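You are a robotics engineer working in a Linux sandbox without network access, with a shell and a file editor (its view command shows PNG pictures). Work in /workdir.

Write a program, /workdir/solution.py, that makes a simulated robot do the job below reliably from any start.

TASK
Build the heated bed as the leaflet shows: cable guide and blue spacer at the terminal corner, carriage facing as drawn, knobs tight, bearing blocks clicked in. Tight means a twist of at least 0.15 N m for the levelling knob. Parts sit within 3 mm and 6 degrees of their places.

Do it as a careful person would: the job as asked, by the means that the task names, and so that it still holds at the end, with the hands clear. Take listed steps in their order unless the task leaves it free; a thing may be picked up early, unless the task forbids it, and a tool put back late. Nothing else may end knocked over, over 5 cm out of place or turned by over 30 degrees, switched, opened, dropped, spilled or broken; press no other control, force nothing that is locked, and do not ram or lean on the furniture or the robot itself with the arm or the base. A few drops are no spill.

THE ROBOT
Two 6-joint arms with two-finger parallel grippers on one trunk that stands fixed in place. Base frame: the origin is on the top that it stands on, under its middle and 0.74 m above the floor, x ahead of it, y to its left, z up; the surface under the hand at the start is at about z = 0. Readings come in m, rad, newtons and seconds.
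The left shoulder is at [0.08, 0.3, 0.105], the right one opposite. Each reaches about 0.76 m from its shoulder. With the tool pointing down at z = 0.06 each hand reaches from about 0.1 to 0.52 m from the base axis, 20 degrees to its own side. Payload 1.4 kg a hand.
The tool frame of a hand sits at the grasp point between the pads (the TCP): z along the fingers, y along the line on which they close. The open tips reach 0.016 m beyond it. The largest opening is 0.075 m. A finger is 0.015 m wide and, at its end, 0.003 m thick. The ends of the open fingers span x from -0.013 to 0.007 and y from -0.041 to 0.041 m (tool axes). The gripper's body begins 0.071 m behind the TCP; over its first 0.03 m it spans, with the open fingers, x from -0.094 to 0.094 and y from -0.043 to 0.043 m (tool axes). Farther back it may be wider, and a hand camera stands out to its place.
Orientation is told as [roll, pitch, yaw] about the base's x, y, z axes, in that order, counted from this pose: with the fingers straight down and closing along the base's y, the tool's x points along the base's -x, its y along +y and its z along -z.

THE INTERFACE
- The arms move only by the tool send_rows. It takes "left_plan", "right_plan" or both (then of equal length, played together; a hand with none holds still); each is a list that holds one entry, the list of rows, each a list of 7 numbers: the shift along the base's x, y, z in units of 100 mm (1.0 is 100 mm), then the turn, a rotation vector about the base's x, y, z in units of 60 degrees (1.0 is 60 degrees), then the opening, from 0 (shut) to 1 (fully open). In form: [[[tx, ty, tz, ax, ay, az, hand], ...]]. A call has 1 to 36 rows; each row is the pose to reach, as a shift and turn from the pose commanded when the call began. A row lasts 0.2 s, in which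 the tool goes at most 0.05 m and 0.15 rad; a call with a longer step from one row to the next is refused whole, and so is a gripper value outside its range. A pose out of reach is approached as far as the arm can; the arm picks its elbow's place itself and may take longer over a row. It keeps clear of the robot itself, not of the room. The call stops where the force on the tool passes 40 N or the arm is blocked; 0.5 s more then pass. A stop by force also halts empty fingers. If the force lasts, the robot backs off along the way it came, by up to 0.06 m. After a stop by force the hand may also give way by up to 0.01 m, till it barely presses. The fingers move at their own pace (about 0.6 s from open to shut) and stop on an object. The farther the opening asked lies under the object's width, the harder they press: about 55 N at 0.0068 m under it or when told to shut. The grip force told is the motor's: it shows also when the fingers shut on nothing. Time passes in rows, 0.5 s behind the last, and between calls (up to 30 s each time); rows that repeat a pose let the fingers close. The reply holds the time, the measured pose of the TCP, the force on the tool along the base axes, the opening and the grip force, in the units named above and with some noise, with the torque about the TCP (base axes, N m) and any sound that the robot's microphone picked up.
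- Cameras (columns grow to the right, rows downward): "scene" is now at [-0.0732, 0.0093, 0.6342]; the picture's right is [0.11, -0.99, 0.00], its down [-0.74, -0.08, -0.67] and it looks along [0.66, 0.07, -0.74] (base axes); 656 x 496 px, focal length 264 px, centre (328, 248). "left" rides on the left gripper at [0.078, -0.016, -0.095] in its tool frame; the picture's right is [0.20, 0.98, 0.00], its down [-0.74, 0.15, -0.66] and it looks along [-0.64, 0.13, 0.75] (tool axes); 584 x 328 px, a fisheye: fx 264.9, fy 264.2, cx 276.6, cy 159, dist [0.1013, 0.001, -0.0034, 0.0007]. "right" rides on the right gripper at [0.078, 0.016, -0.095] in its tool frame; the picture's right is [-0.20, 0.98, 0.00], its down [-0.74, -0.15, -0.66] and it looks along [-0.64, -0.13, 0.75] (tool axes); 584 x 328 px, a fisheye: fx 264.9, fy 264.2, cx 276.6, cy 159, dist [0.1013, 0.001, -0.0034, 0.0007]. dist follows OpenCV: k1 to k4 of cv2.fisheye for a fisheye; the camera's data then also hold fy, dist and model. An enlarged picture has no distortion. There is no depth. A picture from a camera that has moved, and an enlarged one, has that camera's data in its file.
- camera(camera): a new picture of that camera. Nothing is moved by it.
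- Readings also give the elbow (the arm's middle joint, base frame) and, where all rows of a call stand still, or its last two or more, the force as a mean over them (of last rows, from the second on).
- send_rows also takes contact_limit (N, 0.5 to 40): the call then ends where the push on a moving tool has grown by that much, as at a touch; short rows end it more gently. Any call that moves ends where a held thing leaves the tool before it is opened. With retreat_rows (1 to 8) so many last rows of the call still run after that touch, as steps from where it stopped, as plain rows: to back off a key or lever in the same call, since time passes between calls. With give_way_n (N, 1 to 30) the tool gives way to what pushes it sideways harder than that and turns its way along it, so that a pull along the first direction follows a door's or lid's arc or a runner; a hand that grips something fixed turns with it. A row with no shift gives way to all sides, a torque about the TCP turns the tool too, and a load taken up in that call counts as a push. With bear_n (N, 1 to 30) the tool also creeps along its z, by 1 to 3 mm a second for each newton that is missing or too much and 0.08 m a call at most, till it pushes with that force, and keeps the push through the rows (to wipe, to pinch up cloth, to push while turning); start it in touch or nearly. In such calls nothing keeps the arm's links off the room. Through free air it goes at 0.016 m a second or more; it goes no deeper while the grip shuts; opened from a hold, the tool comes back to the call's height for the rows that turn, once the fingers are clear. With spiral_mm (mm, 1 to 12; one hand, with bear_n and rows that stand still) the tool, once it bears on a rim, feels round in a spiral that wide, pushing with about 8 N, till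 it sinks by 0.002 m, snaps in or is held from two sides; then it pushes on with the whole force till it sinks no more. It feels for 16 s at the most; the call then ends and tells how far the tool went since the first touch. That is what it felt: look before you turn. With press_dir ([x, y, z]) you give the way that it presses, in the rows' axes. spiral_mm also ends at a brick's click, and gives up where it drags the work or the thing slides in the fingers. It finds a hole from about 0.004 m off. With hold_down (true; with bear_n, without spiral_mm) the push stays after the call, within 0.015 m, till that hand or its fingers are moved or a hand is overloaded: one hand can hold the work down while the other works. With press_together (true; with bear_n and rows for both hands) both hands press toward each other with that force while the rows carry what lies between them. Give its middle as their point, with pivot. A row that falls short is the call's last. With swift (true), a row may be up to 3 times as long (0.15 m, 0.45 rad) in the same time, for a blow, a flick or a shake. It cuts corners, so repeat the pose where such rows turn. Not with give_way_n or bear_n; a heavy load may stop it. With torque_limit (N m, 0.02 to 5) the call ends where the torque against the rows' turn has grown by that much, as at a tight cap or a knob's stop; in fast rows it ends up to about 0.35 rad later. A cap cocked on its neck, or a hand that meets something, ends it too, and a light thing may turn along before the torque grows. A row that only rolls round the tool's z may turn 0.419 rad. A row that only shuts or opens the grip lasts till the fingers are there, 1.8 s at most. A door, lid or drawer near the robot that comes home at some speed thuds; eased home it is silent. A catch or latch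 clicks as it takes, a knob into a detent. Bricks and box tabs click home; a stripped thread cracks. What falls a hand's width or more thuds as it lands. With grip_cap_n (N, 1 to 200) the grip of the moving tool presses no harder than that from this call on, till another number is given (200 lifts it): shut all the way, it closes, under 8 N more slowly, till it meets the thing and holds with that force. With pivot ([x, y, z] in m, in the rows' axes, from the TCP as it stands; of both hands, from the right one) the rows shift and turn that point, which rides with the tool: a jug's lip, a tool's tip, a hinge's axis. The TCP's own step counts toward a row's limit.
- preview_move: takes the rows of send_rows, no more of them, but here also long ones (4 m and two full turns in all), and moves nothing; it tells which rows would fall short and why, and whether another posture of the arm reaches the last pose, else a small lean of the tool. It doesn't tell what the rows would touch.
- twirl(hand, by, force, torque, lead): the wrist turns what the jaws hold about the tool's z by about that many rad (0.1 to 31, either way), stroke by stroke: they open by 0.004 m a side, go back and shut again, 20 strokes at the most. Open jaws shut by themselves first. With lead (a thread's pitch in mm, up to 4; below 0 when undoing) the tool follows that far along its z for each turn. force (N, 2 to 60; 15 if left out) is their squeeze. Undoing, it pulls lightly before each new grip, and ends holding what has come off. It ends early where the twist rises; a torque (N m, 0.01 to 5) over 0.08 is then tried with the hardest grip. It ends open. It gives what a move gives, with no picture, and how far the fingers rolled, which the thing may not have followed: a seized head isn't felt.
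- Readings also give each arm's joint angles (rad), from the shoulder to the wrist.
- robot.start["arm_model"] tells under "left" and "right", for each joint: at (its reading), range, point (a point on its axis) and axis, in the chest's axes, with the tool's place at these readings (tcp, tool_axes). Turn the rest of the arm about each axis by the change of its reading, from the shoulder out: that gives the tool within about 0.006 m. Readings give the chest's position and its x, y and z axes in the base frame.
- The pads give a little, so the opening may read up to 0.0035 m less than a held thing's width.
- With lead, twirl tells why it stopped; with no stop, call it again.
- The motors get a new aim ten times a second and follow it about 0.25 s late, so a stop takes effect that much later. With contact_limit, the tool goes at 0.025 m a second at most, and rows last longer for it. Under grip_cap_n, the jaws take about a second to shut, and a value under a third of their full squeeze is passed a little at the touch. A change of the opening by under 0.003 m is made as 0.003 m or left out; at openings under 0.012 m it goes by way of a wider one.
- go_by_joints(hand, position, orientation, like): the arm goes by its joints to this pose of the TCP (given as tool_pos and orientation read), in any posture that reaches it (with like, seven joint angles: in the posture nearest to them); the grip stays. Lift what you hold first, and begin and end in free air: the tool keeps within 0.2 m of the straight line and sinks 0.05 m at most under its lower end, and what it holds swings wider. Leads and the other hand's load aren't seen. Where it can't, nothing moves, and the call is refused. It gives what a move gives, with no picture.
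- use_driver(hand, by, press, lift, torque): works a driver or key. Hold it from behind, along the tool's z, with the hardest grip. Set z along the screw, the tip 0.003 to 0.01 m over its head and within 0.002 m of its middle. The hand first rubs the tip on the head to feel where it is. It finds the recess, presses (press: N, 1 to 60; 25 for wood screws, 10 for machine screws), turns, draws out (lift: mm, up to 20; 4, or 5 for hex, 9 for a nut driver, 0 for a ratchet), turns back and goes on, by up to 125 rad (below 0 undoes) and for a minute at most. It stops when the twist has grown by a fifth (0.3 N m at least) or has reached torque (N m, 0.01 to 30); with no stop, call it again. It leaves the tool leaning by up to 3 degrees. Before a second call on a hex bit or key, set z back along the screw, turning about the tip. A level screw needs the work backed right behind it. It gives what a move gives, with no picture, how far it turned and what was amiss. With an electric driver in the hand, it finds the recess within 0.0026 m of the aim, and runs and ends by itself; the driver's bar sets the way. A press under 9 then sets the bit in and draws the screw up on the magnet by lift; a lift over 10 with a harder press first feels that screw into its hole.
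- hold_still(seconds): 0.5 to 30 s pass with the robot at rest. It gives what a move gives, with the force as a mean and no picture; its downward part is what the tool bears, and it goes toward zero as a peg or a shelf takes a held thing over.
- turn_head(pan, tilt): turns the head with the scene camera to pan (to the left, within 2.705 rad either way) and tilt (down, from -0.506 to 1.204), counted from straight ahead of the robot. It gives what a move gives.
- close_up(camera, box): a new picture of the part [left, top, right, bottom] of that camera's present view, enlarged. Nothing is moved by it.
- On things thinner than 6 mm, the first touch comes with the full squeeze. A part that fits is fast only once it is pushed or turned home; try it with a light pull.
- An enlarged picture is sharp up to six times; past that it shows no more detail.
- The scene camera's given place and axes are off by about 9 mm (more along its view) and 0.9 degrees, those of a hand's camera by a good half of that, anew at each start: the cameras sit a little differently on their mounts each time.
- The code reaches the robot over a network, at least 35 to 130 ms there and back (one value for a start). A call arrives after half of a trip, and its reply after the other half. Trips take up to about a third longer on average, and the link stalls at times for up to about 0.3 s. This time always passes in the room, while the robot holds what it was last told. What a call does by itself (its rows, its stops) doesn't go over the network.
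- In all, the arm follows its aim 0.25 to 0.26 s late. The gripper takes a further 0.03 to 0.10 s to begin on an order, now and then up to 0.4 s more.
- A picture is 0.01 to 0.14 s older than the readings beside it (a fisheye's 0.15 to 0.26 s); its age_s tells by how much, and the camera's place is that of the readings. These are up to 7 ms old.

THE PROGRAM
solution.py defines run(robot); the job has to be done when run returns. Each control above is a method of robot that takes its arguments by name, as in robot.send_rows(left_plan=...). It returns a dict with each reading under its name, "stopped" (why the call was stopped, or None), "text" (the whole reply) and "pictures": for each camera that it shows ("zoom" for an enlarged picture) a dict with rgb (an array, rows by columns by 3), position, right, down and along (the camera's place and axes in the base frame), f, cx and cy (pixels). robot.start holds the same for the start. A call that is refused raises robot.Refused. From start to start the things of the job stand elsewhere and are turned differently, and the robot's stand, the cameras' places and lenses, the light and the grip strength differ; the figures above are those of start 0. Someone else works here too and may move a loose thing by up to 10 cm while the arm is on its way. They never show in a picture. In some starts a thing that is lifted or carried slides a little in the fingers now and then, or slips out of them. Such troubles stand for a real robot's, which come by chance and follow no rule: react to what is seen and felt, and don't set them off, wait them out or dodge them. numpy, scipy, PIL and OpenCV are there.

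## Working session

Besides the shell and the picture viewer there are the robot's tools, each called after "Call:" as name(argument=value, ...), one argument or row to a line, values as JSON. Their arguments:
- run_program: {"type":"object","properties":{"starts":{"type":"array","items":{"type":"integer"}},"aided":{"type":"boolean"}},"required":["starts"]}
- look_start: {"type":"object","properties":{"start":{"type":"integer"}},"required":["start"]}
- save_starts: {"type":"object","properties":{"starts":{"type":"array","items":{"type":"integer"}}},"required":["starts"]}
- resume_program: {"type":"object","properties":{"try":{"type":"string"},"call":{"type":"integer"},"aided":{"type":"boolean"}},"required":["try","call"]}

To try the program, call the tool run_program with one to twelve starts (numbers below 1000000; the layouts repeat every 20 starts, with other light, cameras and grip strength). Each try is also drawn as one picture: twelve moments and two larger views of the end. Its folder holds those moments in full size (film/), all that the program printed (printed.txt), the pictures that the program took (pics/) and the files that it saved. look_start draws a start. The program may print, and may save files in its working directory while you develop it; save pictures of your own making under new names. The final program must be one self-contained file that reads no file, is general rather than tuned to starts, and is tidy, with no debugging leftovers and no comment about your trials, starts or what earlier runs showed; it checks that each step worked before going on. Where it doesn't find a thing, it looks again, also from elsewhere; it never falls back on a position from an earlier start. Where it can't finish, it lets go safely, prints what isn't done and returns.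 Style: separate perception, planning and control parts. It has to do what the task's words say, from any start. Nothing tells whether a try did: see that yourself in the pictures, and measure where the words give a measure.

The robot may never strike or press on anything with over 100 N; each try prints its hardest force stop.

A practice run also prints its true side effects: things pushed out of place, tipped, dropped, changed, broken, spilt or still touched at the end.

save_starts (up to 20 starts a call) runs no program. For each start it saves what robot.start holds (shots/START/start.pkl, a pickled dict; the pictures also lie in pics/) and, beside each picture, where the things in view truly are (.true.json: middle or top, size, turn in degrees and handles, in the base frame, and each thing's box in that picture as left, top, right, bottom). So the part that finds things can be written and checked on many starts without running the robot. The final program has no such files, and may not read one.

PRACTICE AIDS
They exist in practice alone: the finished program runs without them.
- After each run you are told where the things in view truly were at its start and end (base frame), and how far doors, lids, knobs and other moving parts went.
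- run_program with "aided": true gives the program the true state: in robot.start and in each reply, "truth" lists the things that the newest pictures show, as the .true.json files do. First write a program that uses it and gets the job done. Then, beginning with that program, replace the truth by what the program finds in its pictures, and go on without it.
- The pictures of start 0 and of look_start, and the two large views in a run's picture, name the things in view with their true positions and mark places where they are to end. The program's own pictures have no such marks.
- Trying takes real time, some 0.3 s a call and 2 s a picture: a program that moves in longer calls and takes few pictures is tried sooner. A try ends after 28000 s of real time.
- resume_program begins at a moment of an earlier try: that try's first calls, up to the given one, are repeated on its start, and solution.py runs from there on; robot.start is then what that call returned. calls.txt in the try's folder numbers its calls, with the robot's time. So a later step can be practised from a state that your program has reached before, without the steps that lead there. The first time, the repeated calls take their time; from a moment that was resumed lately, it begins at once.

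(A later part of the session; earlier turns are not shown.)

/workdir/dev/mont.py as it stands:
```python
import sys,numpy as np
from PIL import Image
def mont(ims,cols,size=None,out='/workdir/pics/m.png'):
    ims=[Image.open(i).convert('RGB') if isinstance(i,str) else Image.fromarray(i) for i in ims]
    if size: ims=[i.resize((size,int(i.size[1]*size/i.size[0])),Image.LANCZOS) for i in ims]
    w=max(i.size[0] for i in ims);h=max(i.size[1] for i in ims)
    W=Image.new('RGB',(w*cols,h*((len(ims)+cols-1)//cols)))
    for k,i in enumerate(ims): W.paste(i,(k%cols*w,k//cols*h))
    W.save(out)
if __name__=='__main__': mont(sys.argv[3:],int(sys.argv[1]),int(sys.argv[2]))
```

```bash
cd /workdir; grep -n -E "CHECKPOINT|^leg|TROUBLE|^  seat|pressed|STALL|^sweep|  parts|  tile|fit blue|left the tool" runs/048_start153/log.txt | cut -c1-230 | sed -n '14,66p'
```

```text
133:  seat cable guide [-0.42  0.19  0.09  0.15  0.68  0.24] 0.98
134:CHECKPOINT cable guide calls 117 time 137.90 real 229
138:leg blue spacer right 0 8.00 [313.9 -350.5 0.0 | 0.0 0.0] relay [185.0 -75.0 0.0 | 60.0 0.0] 0.94 0.94
141:  parts d046 [('kn', '[351.3 -271.2 0.0 | 15.0 0.0]'), ('be', '[535.2 -214.0 0.0 | 15.0 0.0]'), ('or', '[326.5 -215.2 0.0 | 0.0 0.0]'), ('bl', '[313.0 -347.7 0.0 | 0.0 0.0]')]
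142:  fit blue spacer ['d047'] [313.0 -347.7 0.0 | 0.0 0.0] -> [313.1 -347.8 -0.9 | 0.0 0.1] 0.84 168 [0.04 0.03 0.08]
146:  fit blue spacer ['d048'] [313.1 -347.8 -0.9 | -15.0 0.0] -> [313.0 -347.7 -1.0 | -15.0 0.0] 0.87 235 [0.04 0.02 0.04]
149:CHECKPOINT held blue spacer calls 130 time 155.50 real 253
150:   .131 t158.6 r n12 lag[0. 0. 0. 0. 0. 0.] at[186.4 -72.4  52.5] y59.9 F[ 0.  -1.8  2. ] w0.0/36 Tz0.01  stopped in row 12 (right hand): the held thing left the tool; the commanded pose is now th 
151:TROUBLE install the right hand was stopped: stopped in row 12 (right hand): the held thing left the tool; the commanded pose is now the measured one 
152:CHECKPOINT trouble 131 calls 131 time 158.60 real 256
156:  parts d049 [('kn', '[199.4 -139.5 0.0 | 0.0 0.0]'), ('kn', '[441.2 -128.2 0.0 | 15.0 0.0]'), ('be', '[512.2 -90.2 0.0 | 60.0 0.0]'), ('bl', '[231.2 -139.0 0.0 | 0.0 0.0]')]
159:leg blue spacer left 0 15.00 [231.2 -139.0 0.0 | 0.0 0.0]  [411.6 131.9 8.0 | 1.6 0.0] -0.35 -0.33
162:  parts d050 [('kn', '[202.8 -140.2 0.0 | 0.0 0.0]'), ('kn', '[362.6 -279.9 0.0 | 15.0 0.0]'), ('kn', '[421.4 -350.9 0.0 | 0.0 0.0]'), ('kn', '[452.7 -127.9 0.0 | 15.0 0.0]'), ('be', '[526.1 -89.1 -0.0 | 60.0 0.0]'), ('be', '[
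163:  fit blue spacer ['d051'] [236.0 -139.2 0.0 | 0.0 0.0] -> [231.5 -140.2 3.7 | 0.0 0.6] 0.59 120 [0.08 0.03 0.09]
164:TROUBLE install the blue spacer is not seen where it was 
165:CHECKPOINT trouble 143 calls 143 time 175.00 real 282
169:  parts d052 [('kn', '[201.6 -140.5 0.0 | 0.0 0.0]'), ('kn', '[358.9 -278.3 0.0 | 15.0 0.0]'), ('kn', '[416.1 -347.8 0.0 | 15.0 0.0]'), ('kn', '[448.8 -127.9 0.0 | 0.0 0.0]'), ('be', '[521.3 -89.9 0.0 | 60.0 0.0]'), ('or', '[3
171:leg blue spacer left 0 15.00 [234.1 -139.5 0.0 | 0.0 0.0]  [411.6 131.9 8.0 | 1.6 0.0] -0.85 -0.33
174:  parts d053 [('kn', '[202.4 -141.4 0.0 | 0.0 0.0]'), ('kn', '[362.2 -280.5 0.0 | 15.0 0.0]'), ('kn', '[420.7 -351.2 0.0 | 0.0 0.0]'), ('kn', '[451.4 -133.5 0.0 | 0.0 0.0]'), ('be', '[546.0 -218.2 -0.0 | 15.0 0.0]'), ('or', '[
175:  fit blue spacer ['d054'] [235.9 -140.4 0.0 | 0.0 0.0] -> [231.4 -140.3 3.3 | 0.0 0.5] 0.60 119 [0.11 0.02 0.11]
176:TROUBLE install the blue spacer is not seen where it was 
177:CHECKPOINT trouble 154 calls 154 time 182.50 real 296
181:  parts d055 [('kn', '[201.8 -141.8 0.0 | 0.0 0.0]'), ('kn', '[360.5 -280.1 0.0 | 15.0 0.0]'), ('kn', '[418.8 -350.5 0.0 | 0.0 0.0]'), ('kn', '[447.9 -130.0 0.0 | 15.0 0.0]'), ('be', '[546.5 -219.7 0.0 | 30.0 0.0]'), ('or', '[
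184:  tile d057 []
185:  tile d058 []
186:  tile d059 [('kn', '[443.0 -127.2 -0.0 | 0.0 0.0]'), ('kn', '[407.1 -340.7 -0.0 | 15.0 0.0]'), ('kn', '[352.7 -273.5 -0.0 | 15.0 0.0]'), ('kn', '[199.9 -139.6 -0.0 | 0.0 0.0]'), ('be', '[592.0 -319.8 0.0 | 165.0 0.0]'), ('be'
187:  tile d060 [('kn', '[407.3 -340.5 -0.0 | 0.0 0.0]'), ('kn', '[352.5 -273.4 -0.0 | 15.0 0.0]')]
188:  tile d061 []
190:leg blue spacer left 0 28.00 [231.4 -138.9 0.0 | 0.0 0.0]  [411.3 133.6 8.0 | 1.5 0.0] -0.75 -0.61
193:  parts d062 [('kn', '[204.2 -140.3 0.0 | 0.0 0.0]'), ('kn', '[366.7 -280.9 0.0 | 15.0 0.0]'), ('kn', '[426.4 -352.7 -0.0 | 15.0 0.0]'), ('kn', '[452.3 -128.1 0.0 | 0.0 0.0]'), ('be', '[609.3 -325.2 -0.0 | 165.0 0.0]'), ('be',
194:  fit blue spacer ['d063'] [239.2 -139.1 0.0 | 0.0 0.0] -> [232.0 -140.2 3.6 | -0.0 0.3] 0.55 114 [0.12 0.02 0.08]
195:TROUBLE install the blue spacer is not seen where it was 
196:CHECKPOINT trouble 174 calls 174 time 205.30 real 335
200:  parts d064 [('kn', '[202.1 -141.1 0.0 | 0.0 0.0]'), ('kn', '[362.1 -280.2 0.0 | 15.0 0.0]'), ('kn', '[420.1 -350.7 0.0 | 15.0 0.0]'), ('kn', '[450.0 -128.9 0.0 | 0.0 0.0]'), ('be', '[602.3 -324.3 -0.0 | 165.0 0.0]'), ('be', 
202:leg blue spacer left 0 15.00 [236.4 -140.1 0.0 | 0.0 0.0]  [411.3 133.6 8.0 | 1.5 0.0] -0.76 -0.33
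205:  parts d065 [('kn', '[200.8 -138.3 0.0 | 0.0 0.0]'), ('kn', '[358.8 -277.6 0.0 | 15.0 0.0]'), ('be', '[598.2 -323.1 -0.0 | 165.0 0.0]'), ('be', '[544.9 -219.9 0.0 | 0.0 0.0]'), ('or', '[334.5 -214.6 0.0 | 0.0 0.0]'), ('or', '
206:  fit blue spacer ['d066'] [234.0 -137.5 0.0 | 0.0 0.0] -> [230.1 -139.6 3.6 | 0.0 0.3] 0.56 122 [0.06 0.03 0.07]
207:TROUBLE install the blue spacer is not seen where it was 
208:CHECKPOINT trouble 184 calls 184 time 213.40 real 349
212:  parts d067 [('kn', '[201.8 -139.6 0.0 | 0.0 0.0]'), ('kn', '[361.0 -278.4 0.0 | 15.0 0.0]'), ('be', '[608.4 -325.1 0.0 | 165.0 0.0]'), ('be', '[550.4 -217.8 0.0 | 15.0 0.0]'), ('or', '[336.4 -215.4 0.0 | 0.0 0.0]'), ('or', '
214:leg blue spacer left 0 15.00 [234.7 -138.7 0.0 | 0.0 0.0]  [411.3 133.6 8.0 | 1.5 0.0] -1.16 -0.33
217:  parts d068 [('kn', '[203.4 -140.5 0.0 | 0.0 0.0]'), ('kn', '[364.4 -280.0 0.0 | 15.0 0.0]'), ('kn', '[423.4 -351.1 -0.0 | 0.0 0.0]'), ('kn', '[453.1 -127.4 0.0 | 15.0 0.0]'), ('be', '[527.1 -88.1 0.0 | 60.0 0.0]'), ('be', '[
218:  fit blue spacer ['d069'] [236.8 -139.4 -0.0 | 0.0 0.0] -> [231.9 -140.3 4.0 | 0.0 0.5] 0.65 133 [0.08 0.02 0.09]
226:  fit blue spacer ['d070'] [231.9 -140.3 4.0 | 0.0 0.0] -> [231.8 -140.2 2.9 | 0.0 0.6] 0.61 150 [0.14 0.04 0.09]
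229:CHECKPOINT held blue spacer calls 206 time 230.50 real 381
232:  fit blue spacer ['d071'] [413.7 132.6 50.1 | 1.4 0.7] -> [414.6 133.4 50.9 | 1.4 0.6] 0.86 70 [0.21 0.09 0.13]
237:  fit blue spacer ['d075'] [413.3 131.6 43.7 | 1.3 1.1] -> [412.5 131.4 44.1 | 1.2 1.1] 0.89 76 [0.17 0.08 0.11]
253:  fit blue spacer ['d079'] [410.4 132.3 32.3 | 1.2 0.5] -> [410.4 131.8 33.0 | 1.2 0.8] 0.89 121 [0.09 0.05 0.06]
267:  fit blue spacer ['d083'] [411.3 132.1 8.8 | -88.4 0.5] -> [410.9 132.4 9.2 | -88.4 0.4] 0.99 67 [0.04 0.17 0.14]
268:  seat blue spacer [-0.3  -0.36  0.41 -0.06  0.03 -0.  ] 0.99
269:CHECKPOINT blue spacer calls 238 time 254.00 real 438
275:  seat cable guide [-0.4   0.14  0.21 -0.17  0.56  0.53] 0.89
276:leg orange spacer 3 right 0 15.00 [385.2 -165.5 0.0 | 0.0 0.0]  [241.9 127.9 4.0 | 61.5 0.0] 0.85 0.04
```

```bash
cd /workdir; python3 dev/mont.py 3 420 runs/048_start153/d051* runs/048_start153/d069* runs/048_start153/d070*; grep -n -E -A12 "left hand.: the held" runs/048_start153/log.txt | cut -c1-200 | grep -v "^[0-9]*-   \." | head -12;  grep -n -B6 "left hand.: the held" runs/048_start153/log.txt | cut -c1-200 | head -7; grep -h "in tool" runs/048_start153/log.txt | awk -F'\\] \\[' '{print $NF}' | tr -d ']' | awk '{if ($1*$1+$2*$2+$3*$3>6) print}'
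```

```text
443:   .386 t388.6 l n11 lag[0. 0. 0. 0. 0. 0.] at[392.6 259.5  82.3] y-50.6 F[ 0.7  1.1 -0.7] w0.0/39 Tz-0.08  stopped in row 5 (left hand): the held thing left the tool; the commanded pose is now th
444:TROUBLE install the left hand was stopped: stopped in row 5 (left hand): the held thing left the tool; the commanded pose is now the measured one 
445-CHECKPOINT trouble 386 calls 386 time 388.60 real 734
448-  parts d141 [('kn', '[442.9 -125.3 0.0 | 0.0 0.0]'), ('kn', '[404.6 -329.6 0.0 | 0.0 0.0]'), ('be', '[515.2 -84.6 0.0 | 60.0 0.0]')]
452-  fit heated bed ['d142'] [328.6 46.2 0.0 | -88.4 0.0] -> [328.7 47.0 0.1 | -88.4 0.2] 1.00 312 [0.16 0.04 0.06]
453-  fit heated bed ['d143', 'd144'] [328.7 47.0 0.1 | -88.4 0.2] -> [328.7 46.9 0.0 | -88.4 0.2] 0.99 735 [0.07 0.03 0.05]
454-  fit carriage ['d145', 'd146'] [328.6 46.8 22.0 | -88.4 0.2] -> [324.6 48.8 19.3 | -88.4 1.1] 0.10 138 [0.05 0.14 0.06]
455-  fit carriage ['d147', 'd148'] [328.6 46.8 23.2 | -88.4 0.2] -> [331.3 49.2 27.6 | -87.7 8.6] 0.09 120 [0.06 0.11 0.07]
456-  fit carriage ['d149', 'd150'] [328.6 46.8 28.6 | -88.4 0.2] -> [332.1 46.5 27.8 | -89.3 0.5] 0.10 143 [0.07 0.12 0.07]
437-   .380 t383.7 l n1 lag[ 0.5  0.5 -0.1 -0.4  0.8 -0.5] at[404.5 352.   30.8] y-74.9 F[-7.  -0.2 -2. ] w30.2/0 Tz0.07   
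438-  fit carriage ['d140'] [401.9 350.9 3.3 | -164.7 0.0] -> [402.3 351.2 3.5 | -164.6 0.7] 0.71 553 [0.02 0.05 0.05]
439-   .383 t385.1 l n1 lag[ 0.4  0.5 -0.1 -0.4  0.8 -0.5] at[405.3 351.8  31. ] y-75.0 F[-1.5  0.3  1.6] w15.6/54 Tz0.10 {'grip_cap_n': 50}  
440-   .384 t386.0 l n1 lag[ 0.3 -1.6 -0.7  0.6  0.6 -0.5] at[403.2 351.5  43.1] y-75.0 F[ 0.   0.4 -5. ] w15.6/54 Tz0.05   
441-   .385 t386.9 l n1 lag[ 0.4 -1.4 -0.7  0.6  0.6 -0.4] at[405.1 351.7  48.5] y-75.1 F[-0.4 -0.4 -4.9] w15.6/54 Tz0.09   
442-CHECKPOINT held carriage calls 385 time 386.90 real 731
443:   .386 t388.6 l n11 lag[0. 0. 0. 0. 0. 0.] at[392.6 259.5  82.3] y-50.6 F[ 0.7  1.1 -0.7] w0.0/39 Tz-0.08  stopped in row 5 (left hand): the held thing left the tool; the commanded pose is now th
```

View /workdir/pics/m.png

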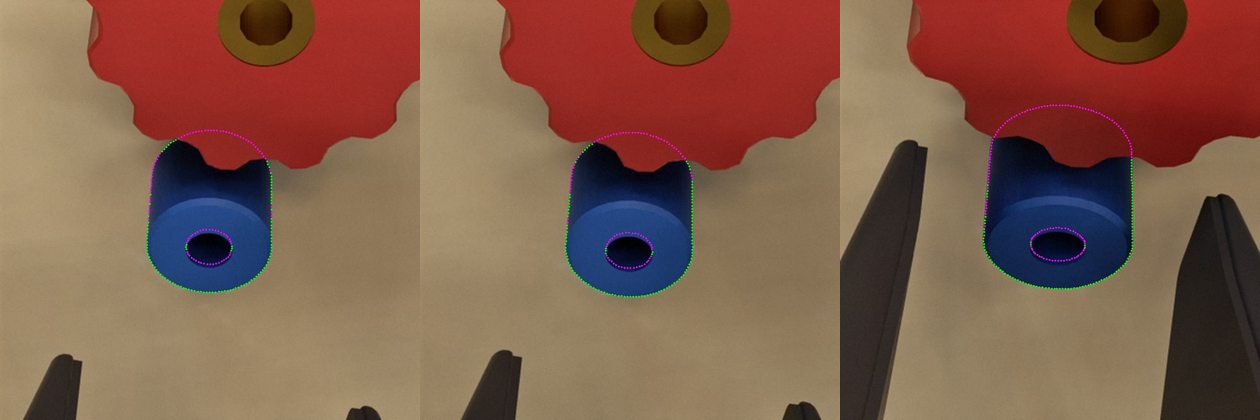

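```bash
cd /workdir; grep -h threaded runs/048*/log.txt | tr -d '[]' | awk '{printf "%.1f/%.0f ", $4, sqrt($5*$5+$6*$6)}'; echo; n=$(grep -n "jams" runs/048_start140/log.txt | head -1 | cut -d: -f1);  sed -n "$((n-26)),$((n))p" runs/048_start140/log.txt | cut -c1-170; n=$(grep -n "TROUBLE" runs/048_start156/log.txt | head -1 | cut -d: -f1);  sed -n "$((n-12)),$((n))p" runs/048_start156/log.txt | cut -c1-200
```

```text
-4.7/0 -4.4/1 -2.8/0 1.2/7 -3.9/1 -10.9/10 -2.5/0 -3.3/1 -3.5/0 -3.2/0 -3.2/0 -2.2/0 -2.7/1 -4.4/0 -1.9/0 -4.2/1 -4.3/1 -4.7/1 -3.8/1 -0.6/6 -4.7/2 -3.6/1 -3.8/0 -3.0/1 -4.8/0 -2.8/1 -3.5/0 -2.8/0 -4.5/0 -4.0/0 -0.6/5 -2.7/1 -1.9/0 -2.4/2 -2.8/1 -4.3/1 -2.1/1 -4.1/1 -3.3/0 -2.2/0 -2.8/0 -3.5/19 -3.2/1 -3.2/0 -3.7/0 -3.4/1 -3.7/0 -5.0/0 -3.9/1 -3.5/0 0.8/3 -2.8/2 -7.5/2 -5.3/0 -3.2/3 -3.4/0 -5.2/0 -3.5/0 -4.0/0 -3.2/17 -3.4/0 -2.0/0 -3.3/0 -4.0/0 -2.5/0 -3.0/0 -3.5/0 -2.7/1 -2.8/1 
   .286 t246.1 r n1 lag[ 0.2 -0.8  0.6 -0.6 -0.6  0.3] at[240.1  21.4  53. ] y52.2 F[ 3.1  2.5 -0.5] w14.6/6 Tz0.05   
   .287 t246.9 r n1 lag[ 0.2 -0.8  0.5  0.6 -0.6 -0.2] at[239.7  20.6  52.4] y52.3 F[1.8 0.9 0.2] w14.6/7 Tz-0.04   
   .288 t247.7 r n1 lag[ 0.1  0.5  0.  -0.5 -0.5  0.3] at[240.8  24.   53.3] y52.3 F[ 1.8  0.6 -0.1] w14.6/7 Tz0.01   
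   .289 t248.5 r n1 lag[-0.2 -0.6  0.6  0.4  0.2  0.4] at[241.5  21.2  53.2] y52.1 F[ 1.   2.5 -0.5] w14.6/6 Tz0.00   
   .290 t249.3 r n1 lag[ 0.1 -0.7  0.3 -0.2 -0.4  0.2] at[240.7  21.   51.6] y52.0 F[1.9 2.5 1.8] w14.6/6 Tz0.05   
  centred [ -1.16   0.5  -31.37]
   .291 t250.2 r n1 lag[ 0.1 -0.7  0.5 -0.6 -0.5 -0.3] at[240.6  22.4  50.9] y52.3 F[4.9 6.4 1.7] w14.8/7 Tz-0.03   
   .292 t251.5 r n1 lag[ 0.2 -0.7  0.3 -0.4 -0.4 -0. ] at[239.9  21.5  49. ] y52.5 F[ 3.   1.6 -1. ] w15.1/6 Tz-0.02   
   .293 t252.3 r n1 lag[ 0.1  0.8 -0.1 -0.   0.3  0.2] at[240.2  21.2  46.1] y52.2 F[0.9 0.8 1.7] w15.1/6 Tz0.02   
  fit orange spacer ['d112'] [239.6 21.5 29.4 | 52.5 0.2] -> [240.3 22.5 29.7 | 52.5 0.6] 0.63 86 [0.07 0.05 0.1 ]
  fit orange spacer ['d113'] [239.6 21.5 29.4 | 52.5 0.2] -> [240.3 22.6 29.6 | 52.5 0.5] 0.63 86 [0.07 0.05 0.11]
  fit orange spacer ['d114'] [239.6 21.5 25.4 | 52.5 0.2] -> [244.2 26.8 24.3 | 51.2 32.1] 0.31 47 [0.03 0.1  0.47]
  fit orange spacer ['d115'] [239.6 21.5 32.4 | 52.5 0.2] -> [240.3 22.6 29.6 | 52.5 0.7] 0.64 87 [0.07 0.06 0.11]
  in tool [0.9 -0.4 16.7 | 179.8 175.6] -> [1.0 -0.5 16.6 | 179.7 175.4] [ 1.21  0.07  0.23 -0.35 -0.18 -0.  ]
  threaded [ 0.46 -0.53 -3.9  -0.62 -0.35  0.01]
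   .296 t253.5 r n1 lag[-0.3  1.3  0.5 -1.2 -0.2 -0.3] at[239.8  21.7  44.1] y52.2 F[-0.1 -0.6  2.8] w15.1/6 Tz0.00   
   .297 t254.3 r n1 lag[ 0.1  1.5  1.  -1.8  0.5  0.1] at[239.9  21.4  43.7] y52.0 F[1.8 1.7 4.7] w15.1/6 Tz0.04   
   .298 t255.1 r n1 lag[ 0.1  1.7  1.5 -2.5  0.7 -0.4] at[239.9  21.3  43.2] y52.1 F[-1. -1.  5.] w15.1/6 Tz-0.04   
   .299 t255.9 r n1 lag[ 0.2  1.8  1.5 -2.6  0.8 -0.4] at[240.   21.3  40.3] y52.1 F[-1.9 -0.5  8.4] w15.1/6 Tz-0.03   
  down [  0.16   0.93 -20.    -0.12   0.06   0.09]
  fit orange spacer ['d116'] [239.5 21.5 23.7 | 52.4 0.3] -> [239.5 22.3 24.0 | 52.4 1.0] 0.54 74 [0.07 0.04 0.16]
  fit orange spacer ['d117'] [239.5 21.5 23.7 | 52.4 0.3] -> [239.0 21.5 26.4 | 52.4 6.2] 0.59 85 [0.07 0.04 0.13]
  fit orange spacer ['d118'] [239.5 21.5 19.7 | 52.4 0.3] -> [246.3 28.3 10.6 | 52.1 8.0] 0.48 59 [0.13 0.08 0.14]
  fit orange spacer ['d119'] [239.5 21.5 26.7 | 52.4 0.3] -> [239.2 22.5 22.8 | 52.7 10.2] 0.87 114 [0.06 0.03 0.05]
  in tool [1.0 -0.5 16.6 | 179.7 175.4] -> [1.4 -0.1 17.5 | -179.9 167.5] [ 0.62  0.85 -0.88  3.59  9.84 -0.  ]
  threaded [ -0.14   0.37 -10.88   3.62   9.71  -0.09]
TROUBLE install the orange spacer 2 jams on its stud 
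  fit knob ['d218'] [233.8 154.4 31.0 | -154.7 0.6] -> [235.6 152.0 33.4 | -139.8 21.2] 0.84 185 [0.03 0.05 0.07]
  fit knob ['d219'] [233.8 154.4 35.1 | -169.7 0.6] -> [235.5 152.0 33.4 | -168.0 21.2] 0.84 184 [0.03 0.05 0.07]
  fit knob ['d220'] [233.8 154.4 35.1 | -154.7 0.6] -> [235.5 152.0 33.4 | -167.5 21.0] 0.81 175 [0.03 0.05 0.08]
  seat knob 3 [ -1.29   2.67   7.32 -18.26  -9.64   0.15] 0.84
   .559 t533.7 r n29 lag[-0.3 -0.5  0.3 -0.3  0.5  0.6] at[ 135.4 -509.3  148.2] y-69.9 F[ 2.8 -4.   2.9] w45.5/0 Tz0.09   
      preview [234.7 155.8 48.4 | 45.0 172.0] every row is in reach
sweep left 30 8.00 3.75
   .561 t537.0 l n12 lag[ 0.1  0.8 -0.2 -0.3  0.4 -0.5] at[231.4 153.   82.4] y75.2 F[ 2.2 -0.2  2.3] w54.2/0 Tz-0.08   
   .562 t537.9 l n2 lag[-0.7  0.8  0.1 -0.6 -0.5 -1.7] at[232.3 151.7  69.9] y75.2 F[-1.7 -0.3  1. ] w54.2/0 Tz0.05   
  fit knob ['d221'] [233.5 154.6 27.3 | 0.0 0.0] -> [237.8 151.2 29.2 | 2.5 1.0] 0.36 78 [0.05 0.1  0.12]
  fit knob ['d222'] [233.5 154.6 27.3 | 10.0 0.0] -> [237.8 151.2 29.1 | 2.5 1.1] 0.35 76 [0.05 0.1  0.12]
  fit knob ['d223'] [233.5 154.6 27.3 | 20.0 0.0] -> [238.0 152.7 28.3 | 29.2 0.5] 0.24 52 [0.09 0.09 0.14]
TROUBLE install the knob is not seen on its stud 
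```

```bash
cd /workdir; n=$(grep -n "TROUBLE" runs/048_start156/log.txt | head -1 | cut -d: -f1);  sed -n "$((n-40)),$((n-13))p;$((n+1)),$((n+40))p" runs/048_start156/log.txt | grep -v "fit heated" | cut -c1-150 | awk '/^   \./{print $1,$(NF-9),$(NF-8),$(NF-7),$(NF-6),$(NF-5),$(NF-4),$(NF-3),$(NF-2),$(NF-1); next} {print}' | head -60; python3 dev/mont.py 3 400 runs/048_start156/d218* runs/048_start156/d221* runs/048_start140/d119*
```

```text
.538 -0.1] at[237.9 148.4 55.9] y130.3 F[-1.5 -4.8 0.3] w38.5/21
.539 0.6] at[237.3 152.1 56.7] y130.5 F[-2.7 -5.7 -2.8] w38.5/21
.540 149.6 56. ] y130.5 F[3.8 7.9 2. ] w38.5/21
.541 at[236. 149.9 57.6] y130.5 F[ 2.8 3.5 -1.3] w38.5/21
.542 0.6] at[237.6 149.3 57.6] y130.3 F[2.2 6.4 0.3] w38.5/21
.543 0.7] at[237.8 149.7 57.8] y130.3 F[4.3 5.9 0.8] w38.5/21
  centred [-1.13  0.64 -9.58]
.544 0.7] at[238. 150.1 55.5] y130.3 F[3.8 8.4 2.5] w38.5/21
.545 0.8] at[237.5 150.2 54.4] y130.4 F[-0.3 -1.9 2.8] w38.5/21
.546 0.9] at[237.7 150.7 54.1] y130.4 F[-4. -8.9 0.7] w38.5/22
.547 0.8] at[237.8 150.8 54.2] y130.4 F[-1.2 -3.6 3.3] w38.5/21
.548 0.8] at[237.7 150.7 54.2] y130.4 F[-1.1 -3.9 2.5] w38.5/21
.549 0.8] at[237.7 150.7 54.1] y130.4 F[-0.3 -1.9 3.5] w38.5/21
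.550 0.8] at[237.7 150.7 54.1] y130.4 F[0.3 0.4 4.5] w38.5/22
.551 0.8] at[237.4 150.1 53.8] y130.4 F[2.2 1.6 6.4] w38.5/21
  down [-0.81  0.27 -5.52  0.03  0.05  0.01]
.552 at[237.8 150.8 54.1] y130.4 F[ -5.2 -10.2 -3.1] w38.5/21
.553 ] at[237.9 151. 54.7] y130.4 F[-3.9 -5.4 -1.5] w45.5/0
.554 -0.2] at[238.1 150.6 66.1] y130.3 F[-4.8 -9. -2.9] w45.5/0
.555 ] at[239.7 150.8 72.7] y130.4 F[-4.6 -6.8 -3.7] w45.5/0
  fit knob ['d212'] [233.8 154.4 28.3 | -169.7 0.6] -> [236.2 151.0 31.5 | -169.5 2.7] 0.32 70 [0.07 0.16 0.13]
  fit knob ['d213'] [233.8 154.4 28.3 | -159.7 0.6] -> [235.0 153.4 29.3 | -168.6 2.6] 0.34 72 [0.07 0.15 0.13]
  fit knob ['d214'] [233.8 154.4 28.3 | -149.7 0.6] -> [236.7 150.5 32.1 | -140.9 3.2] 0.33 71 [0.05 0.18 0.13]
  fit knob ['d215'] [233.7 154.4 27.0 | -169.7 0.6] -> [235.5 152.0 33.4 | -168.0 21.2] 0.84 184 [0.03 0.05 0.07]
  fit knob ['d216'] [233.7 154.4 27.0 | -154.7 0.6] -> [235.5 152.0 33.4 | -167.9 21.2] 0.84 185 [0.03 0.05 0.07]
  fit knob ['d217'] [233.8 154.4 31.0 | -169.7 0.6] -> [235.5 152.0 33.4 | -168.0 21.2] 0.84 184 [0.03 0.05 0.07]
CHECKPOINT trouble 564 calls 564 time 537.90 real 1288
.565 at[232.7 151.7 69.6] y75.2 F[ 1.5 -1.4 0.4] w54.2/0
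.566 at[232.7 151.7 69.5] y75.2 F[ 0.4 -1.2 0.7] w60.5/0
.567 -0.9] at[232.7 151.6 74.3] y75.2 F[-0.1 0.1 -1.6] w60.5/0
  parts d224 []
      preview [229.3 158.5 37.2 | 130.3 172.0] every row is in reach
.571 -1.3] at[232.2 154.4 87.3] y-49.5 F[-3.3 2.8 -1.9] w48.3/0
.572 -1.4] at[232.8 155.5 72.7] y-49.4 F[-0.5 -0.8 1.5] w48.3/0
  fit knob ['d228'] [233.3 155.1 26.5 | -169.5 0.1] -> [234.9 153.4 22.2 | -168.8 2.7] 0.09 20 [0.19 0.18 0.26]
  fit knob ['d229'] [233.3 155.1 26.5 | -159.5 0.1] -> [231.4 155.1 32.9 | -141.0 4.3] 0.16 38 [0.06 0.17 0.19]
  fit knob ['d230'] [233.3 155.1 26.5 | -149.5 0.1] -> [232.1 154.4 31.2 | -148.1 1.1] 0.13 32 [0.06 0.13 0.16]
  fit knob ['d231'] [233.3 155.1 25.1 | -169.5 0.1] -> [235.5 152.2 29.3 | -169.7 7.2] 0.28 65 [0.07 0.1  0.15]
  fit knob ['d232'] [233.3 155.1 25.1 | -154.5 0.1] -> [231.1 155.5 33.9 | -140.7 7.4] 0.20 49 [0.04 0.15 0.13]
  fit knob ['d233'] [233.3 155.1 29.2 | -169.5 0.1] -> [235.3 152.3 30.1 | -169.6 10.8] 0.30 69 [0.06 0.09 0.12]
  fit knob ['d234'] [233.3 155.1 29.2 | -154.5 0.1] -> [235.8 152.5 28.5 | -140.7 6.6] 0.26 58 [0.05 0.12 0.14]
  fit knob ['d235'] [233.3 155.1 33.2 | -169.5 0.1] -> [235.1 152.6 33.1 | -167.7 22.6] 0.92 185 [0.05 0.08 0.05]
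  fit knob ['d236'] [233.3 155.1 33.2 | -154.5 0.1] -> [235.3 152.4 32.9 | -139.7 22.8] 0.99 197 [0.02 0.12 0.06]
  seat knob 3 [ -1.44   3.01   8.6  -22.5   -5.6   29.54] 0.99
.576 -0.4] at[239.1 146.3 68.8] y-21.7 F[-0.7 2.3 -1.2] w48.3/0
.577 ] at[238.5 145.5 62.6] y-21.6 F[-0.3 -1. 2.1] w48.3/0
.578 -1.1] at[238.1 147. 56.4] y-21.7 F[-0.3 -0.1 1.8] w48.3/0
.579 -1.1] at[238.8 146.9 54.1] y-21.6 F[-0.4 -0.9 0.9] w48.3/0
.580 at[239.1 146.8 53.1] y-21.6 F[-0.4 0.6 1. ] w48.3/0
  fit knob ['d237'] [235.3 152.4 32.9 | -17.5 22.8] -> [234.3 152.6 33.5 | -17.3 22.9] 0.99 270 [0.06 0.02 0.06]
.583 146.2 52.8] y-21.7 F[-0.1 0.2 1.8] w38.8/22 Tz0.01 {'grip_cap_n':
.584 at[239.2 146. 63.3] y-21.8 F[ 0.1 0.8 -2.9] w38.8/22
.585 153.6 82. ] y-49.3 F[ 2.1 -2.7 0.6] w38.8/22
.586 at[233.1 155.7 68.3] y-49.6 F[ 1.3 -2.5 0.8] w38.8/22
  fit knob ['d238'] [232.7 156.1 47.1 | -49.4 0.1] -> [233.8 155.7 47.6 | -50.3 2.7] 0.99 216 [0.07 0.02 0.06]
  in tool [2.6 -0.0 20.7 | 179.8 171.7] -> [1.5 0.6 20.4 | -179.3 170.2] [ 1.02  0.56  0.45 -2.55  1.15 -0.86]
.590 at[231.5 156.5 57.7] y-49.0 F[ 2. -0.9 0.8] w38.8/22
  fit knob ['d242'] [232.8 156.1 37.0 | -49.6 0.4] -> [232.7 156.2 37.1 | -49.7 0.4] 0.98 240 [0.06 0.02 0.06]
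  in tool [1.5 0.6 20.4 | -179.3 170.2] -> [1.5 0.6 20.3 | -179.2 170.1] [-0.07  0.02  0.08 -0.06  0.05 -0.11]
.594 -0.5] at[230.1 155.7 56.5] y-49.0 F[-1.2 0.8 0.9] w38.8/21
```

View /workdir/pics/m.png

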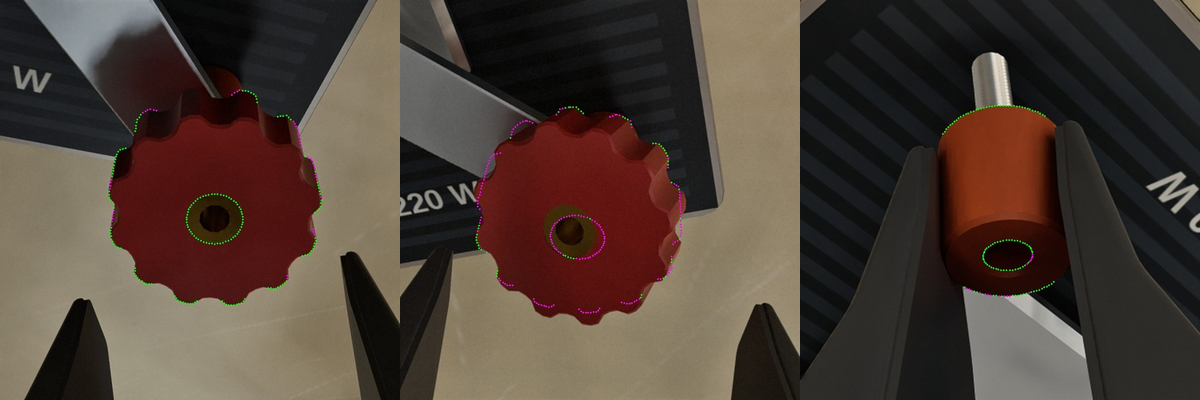

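```bash
cd /workdir; f=runs/048_start154/log.txt; n=$(grep -n "TROUBLE" $f | sed -n 2p | cut -d: -f1);  sed -n "$((n-8)),$((n))p" $f | cut -c1-170; echo; n=$(grep -n "TROUBLE" $f | sed -n 3p | cut -d: -f1); sed -n "$((n-330)),$((n+200))p" $f | grep -E "^leg|STALL|centred|in tool|TROUBLE|pressed|seat" | cut -c1-170 | head -50
```

```text
  threaded [ -1.33   0.59  -3.5   -0.18 -19.26  -0.06]
  STALL [  2.41   5.78 -21.42]
   .197 t219.4 r n2 lag[-0.3 -0.2 -2.   1.4 -0.8  0.2] at[275.7 139.8  65.9] y73.8 F[ 2.3  5.5 -0.4] w14.9/2 Tz-0.03   
   .198 t220.4 r n2 lag[-0.1  1.1 -0.7  0.6 -0.3 -0.3] at[278.6 145.   63.4] y73.9 F[1.7 1.8 1.9] w14.9/3 Tz-0.01   
  fit blue spacer ['d070'] [281.6 155.1 42.6 | 74.3 22.3] -> [281.6 155.5 42.5 | 74.3 22.6] 0.93 80 [0.1  0.04 0.14]
  in tool [-1.2 0.2 23.5 | 180.0 177.5] -> [-1.5 0.3 23.7 | 180.0 177.8] [ 0.33  0.05 -0.22  0.24 -0.34  0.  ]
  fit heated bed ['d071'] [335.0 40.8 0.0 | -16.1 0.0] -> [334.0 40.3 0.1 | -16.1 0.3] 1.00 246 [0.1  0.16 0.51]
  fit heated bed ['d072', 'd073'] [334.0 40.3 0.1 | -16.1 0.3] -> [334.0 40.4 -0.4 | -16.2 0.7] 0.98 510 [0.06 0.1  0.24]
TROUBLE install a pose is out of the arm's reach 

  seat knob 3 [-0.1  -0.02  0.5  -0.54  0.77 10.26] 0.99
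leg bearing block 1 right 90 15.00 [532.4 -350.7 0.0 | 150.0 0.0]  [304.2 68.3 25.0 | -15.8 0.0] 0.30 0.06
  in tool [3.8 0.0 25.7 | -89.4 164.5] -> [5.1 0.3 25.1 | -90.2 161.6] [-0.31 -1.44  0.23 -2.89 -0.24  0.71]
  in tool [5.1 0.3 25.1 | -90.2 161.6] -> [5.6 0.3 24.7 | -90.1 160.7] [ 0.01 -0.57  0.29 -0.9  -0.08 -0.05]
  centred [-0.2  -0.71 -9.18]
  pressed True [-1.04 -2.   -0.2  -0.7   0.41  0.13]
  seat bearing block 1 [-0.14  0.32  1.04  0.23  0.08 -0.06] 0.95
leg bearing block 3 right 0 28.00 [580.3 -270.1 0.0 | 150.0 0.0]  [367.1 26.3 25.0 | -15.8 0.0] 0.33 -0.45
  in tool [9.4 -0.0 29.1 | -179.9 152.3] -> [9.2 -0.1 29.6 | -178.0 152.4] [ 0.35 -0.07 -0.37 -0.51 -0.13 -1.77]
  in tool [9.2 -0.1 29.6 | -178.0 152.4] -> [7.7 -0.2 23.6 | -175.7 147.9] [-1.44 -0.24  5.99 -0.56  4.48 -1.77]
  centred [ 0.48 -0.2  -9.61]
  STALL [ 0.25 -0.57 -9.26]
  in tool [7.7 -0.2 23.6 | -175.7 147.9] -> [10.8 1.3 20.7 | -179.1 145.7] [-4.26  1.21  0.88  0.77  2.22  2.94]
  centred [ -1.84  -0.71 -12.85]
  STALL [ -0.92  -0.77 -11.65]
  in tool [10.8 1.3 20.7 | -179.1 145.7] -> [7.6 0.7 23.2 | 178.3 148.9] [ 4.04 -0.52 -0.27  0.3  -3.2   2.21]
  centred [ -2.05   0.5  -11.71]
  STALL [ -2.05   0.5  -11.71]
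  in tool [7.6 0.7 23.2 | 178.3 148.9] -> [8.0 0.8 23.6 | 177.0 147.3] [-0.05  0.1  -0.56  0.47  1.59  1.08]
  centred [  0.64  -0.53 -10.06]
  STALL [ 0.9  -0.03 -9.74]
  in tool [8.0 0.8 23.6 | 177.0 147.3] -> [6.5 0.7 21.1 | 178.3 151.4] [-0.15 -0.09  2.92 -1.44 -4.02 -1.11]
  centred [ -0.69  -1.27 -11.93]
  STALL [ -0.69  -1.27 -11.93]
  in tool [6.5 0.7 21.1 | 178.3 151.4] -> [10.1 1.9 23.1 | 168.3 142.0] [-2.13  1.37 -3.5   3.82  8.99  7.76]
  centred [ -0.57  -1.45 -10.84]
  STALL [ -0.64  -0.41 -10.88]
  in tool [10.1 1.9 23.1 | 168.3 142.0] -> [6.8 0.8 19.2 | 176.0 142.6] [ 0.09 -0.91  5.15 -3.05 -0.16 -6.15]
  centred [ -0.37  -1.18 -13.71]
  STALL [  0.18  -1.07 -13.16]
  in tool [6.8 0.8 19.2 | 176.0 142.6] -> [4.8 1.1 16.4 | 175.6 144.9] [-0.15  0.17  3.4   0.58 -2.34  0.43]
  centred [  0.38  -0.59 -17.4 ]
  STALL [  0.38  -0.59 -17.4 ]
TROUBLE install the bearing block 3 does not go on 
  in tool [4.8 1.1 16.4 | 175.6 144.9] -> [7.9 0.8 23.7 | 177.0 146.9] [ 1.7  -0.48 -7.69  0.99 -2.15 -1.15]
leg bearing block 3 right 90 15.00 [494.4 -300.1 -0.0 | 0.0 0.0]  [367.6 25.0 25.0 | -16.2 0.0] 0.56 0.03
  in tool [4.8 -0.0 29.1 | -89.7 163.7] -> [5.5 0.4 27.6 | -89.9 161.6] [-0.41 -1.06  1.25 -2.09  0.08  0.23]
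  in tool [5.5 0.4 27.6 | -89.9 161.6] -> [5.8 0.3 27.3 | -89.9 160.8] [ 0.08 -0.41  0.17 -0.85 -0.16 -0.11]
  centred [ 0.16  0.78 -6.89]
  pressed True [-0.44 -2.09 -0.44 -0.63  0.59  0.1 ]
  seat bearing block 3 [-0.15  0.64  0.96 -0.07 -0.29  0.  ] 0.82
leg bearing block 2 right 90 42.00 [627.4 -165.9 -0.0 | 135.0 0.0] relay [460.0 -150.0 0.0 | -60.0 0.0] -0.27 0.13
  in tool [13.4 -0.0 26.2 | -89.2 137.7] -> [11.7 -0.1 25.9 | -89.3 139.5] [ 0.05  1.25  1.24  1.8  -0.25 -0.04]
leg bearing block 2 right 90 8.00 [462.3 -149.0 0.0 | -60.0 0.0]  [291.2 22.6 25.0 | -16.0 0.0] 0.92 0.13
  in tool [2.2 -0.1 27.0 | -90.2 172.0] -> [1.9 0.2 26.7 | -90.2 172.6] [-0.32  0.32  0.34  0.65 -0.14  0.02]
  in tool [1.9 0.2 26.7 | -90.2 172.6] -> [1.7 0.3 26.6 | -90.3 173.6] [-0.03  0.1   0.11  1.05  0.04  0.09]
  centred [-0.02  0.13 -9.76]
  STALL [-0.36 -0.99 -4.25]
  in tool [1.7 0.3 26.6 | -90.3 173.6] -> [1.5 0.2 27.7 | -90.4 172.3] [ 0.06  0.38 -1.01 -1.35  0.25  0.11]
  centred [-0.46 -0.39 -7.29]
```

```bash
cd /workdir; f=runs/048_start154/log.txt; n=$(grep -n "^leg bearing block 3" $f | head -1 | cut -d: -f1); sed -n "$((n)),$((n+130))p" $f | grep -E "fit bear" | cut -c1-150 | tail -n +7 | head -16
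```

```text
  fit bearing block ['d421'] [579.9 -274.0 3.1 | -24.6 0.0] -> [579.2 -273.7 1.4 | -24.6 0.7] 0.99 334 [0.05 0.03 0.03]
  fit bearing block ['d422'] [367.4 27.9 44.9 | -15.7 0.7] -> [367.7 27.7 44.6 | -17.5 0.3] 0.96 234 [0.07 0.06 0.04]
  fit bearing block ['d426'] [366.9 24.3 32.0 | -15.7 0.4] -> [365.9 25.0 32.5 | -14.4 0.7] 0.61 169 [0.1  0.08 0.04]
  fit bearing block ['d427'] [366.9 24.3 32.0 | -15.7 0.4] -> [365.9 25.0 32.5 | -14.3 0.8] 0.61 170 [0.1  0.08 0.04]
  fit bearing block ['d428'] [366.9 24.3 28.0 | -15.7 0.4] -> [365.9 25.0 32.5 | -14.3 0.8] 0.61 170 [0.1  0.08 0.04]
  fit bearing block ['d429'] [366.9 24.3 35.0 | -15.7 0.4] -> [365.5 24.5 38.0 | -17.5 4.8] 0.86 168 [0.08 0.07 0.06]
  fit bearing block ['d433'] [371.1 27.9 38.7 | -15.9 1.2] -> [367.3 30.3 39.5 | -13.0 2.2] 0.77 127 [0.36 0.05 0.27]
  fit bearing block ['d437'] [370.3 26.9 37.6 | -16.1 1.1] -> [374.0 25.2 37.4 | -14.0 4.1] 0.84 147 [0.09 0.06 0.07]
  fit bearing block ['d441'] [367.8 28.8 39.0 | -15.7 0.5] -> [367.8 28.9 38.5 | -14.6 1.7] 0.83 136 [0.12 0.02 0.09]
  fit bearing block ['d445'] [368.8 28.1 37.2 | -15.9 0.8] -> [369.0 28.1 37.2 | -15.9 1.2] 0.40 65 [0.18 0.03 0.18]
  fit bearing block ['d446'] [368.8 28.1 37.2 | -15.9 0.8] -> [368.6 28.0 40.2 | -17.0 4.6] 0.73 133 [0.1  0.07 0.08]
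  fit bearing block ['d447'] [368.8 28.1 33.2 | -15.9 0.8] -> [369.6 27.3 31.9 | -19.5 5.2] 0.58 148 [0.1  0.11 0.04]
  fit bearing block ['d448'] [368.8 28.1 40.2 | -15.9 0.8] -> [368.6 28.0 40.2 | -17.3 5.0] 0.72 131 [0.09 0.07 0.07]
  fit bearing block ['d452'] [369.3 28.5 39.4 | -15.7 0.7] -> [369.7 27.8 38.0 | -18.5 1.4] 0.47 85 [0.12 0.08 0.17]
  fit bearing block ['d453'] [369.3 28.5 39.4 | -15.7 0.7] -> [367.6 30.4 35.9 | -7.5 9.6] 0.76 124 [0.16 0.09 0.12]
  fit bearing block ['d454'] [369.3 28.5 35.4 | -15.7 0.7] -> [367.6 30.4 35.9 | -7.5 9.6] 0.74 121 [0.16 0.09 0.12]
```

```bash
cd /workdir; d=runs/048_start154; python3 dev/mont.py 3 420 $d/d422* $d/d426* $d/d429* $d/d433* $d/d441* $d/d453*
```

```text
(no output)
```

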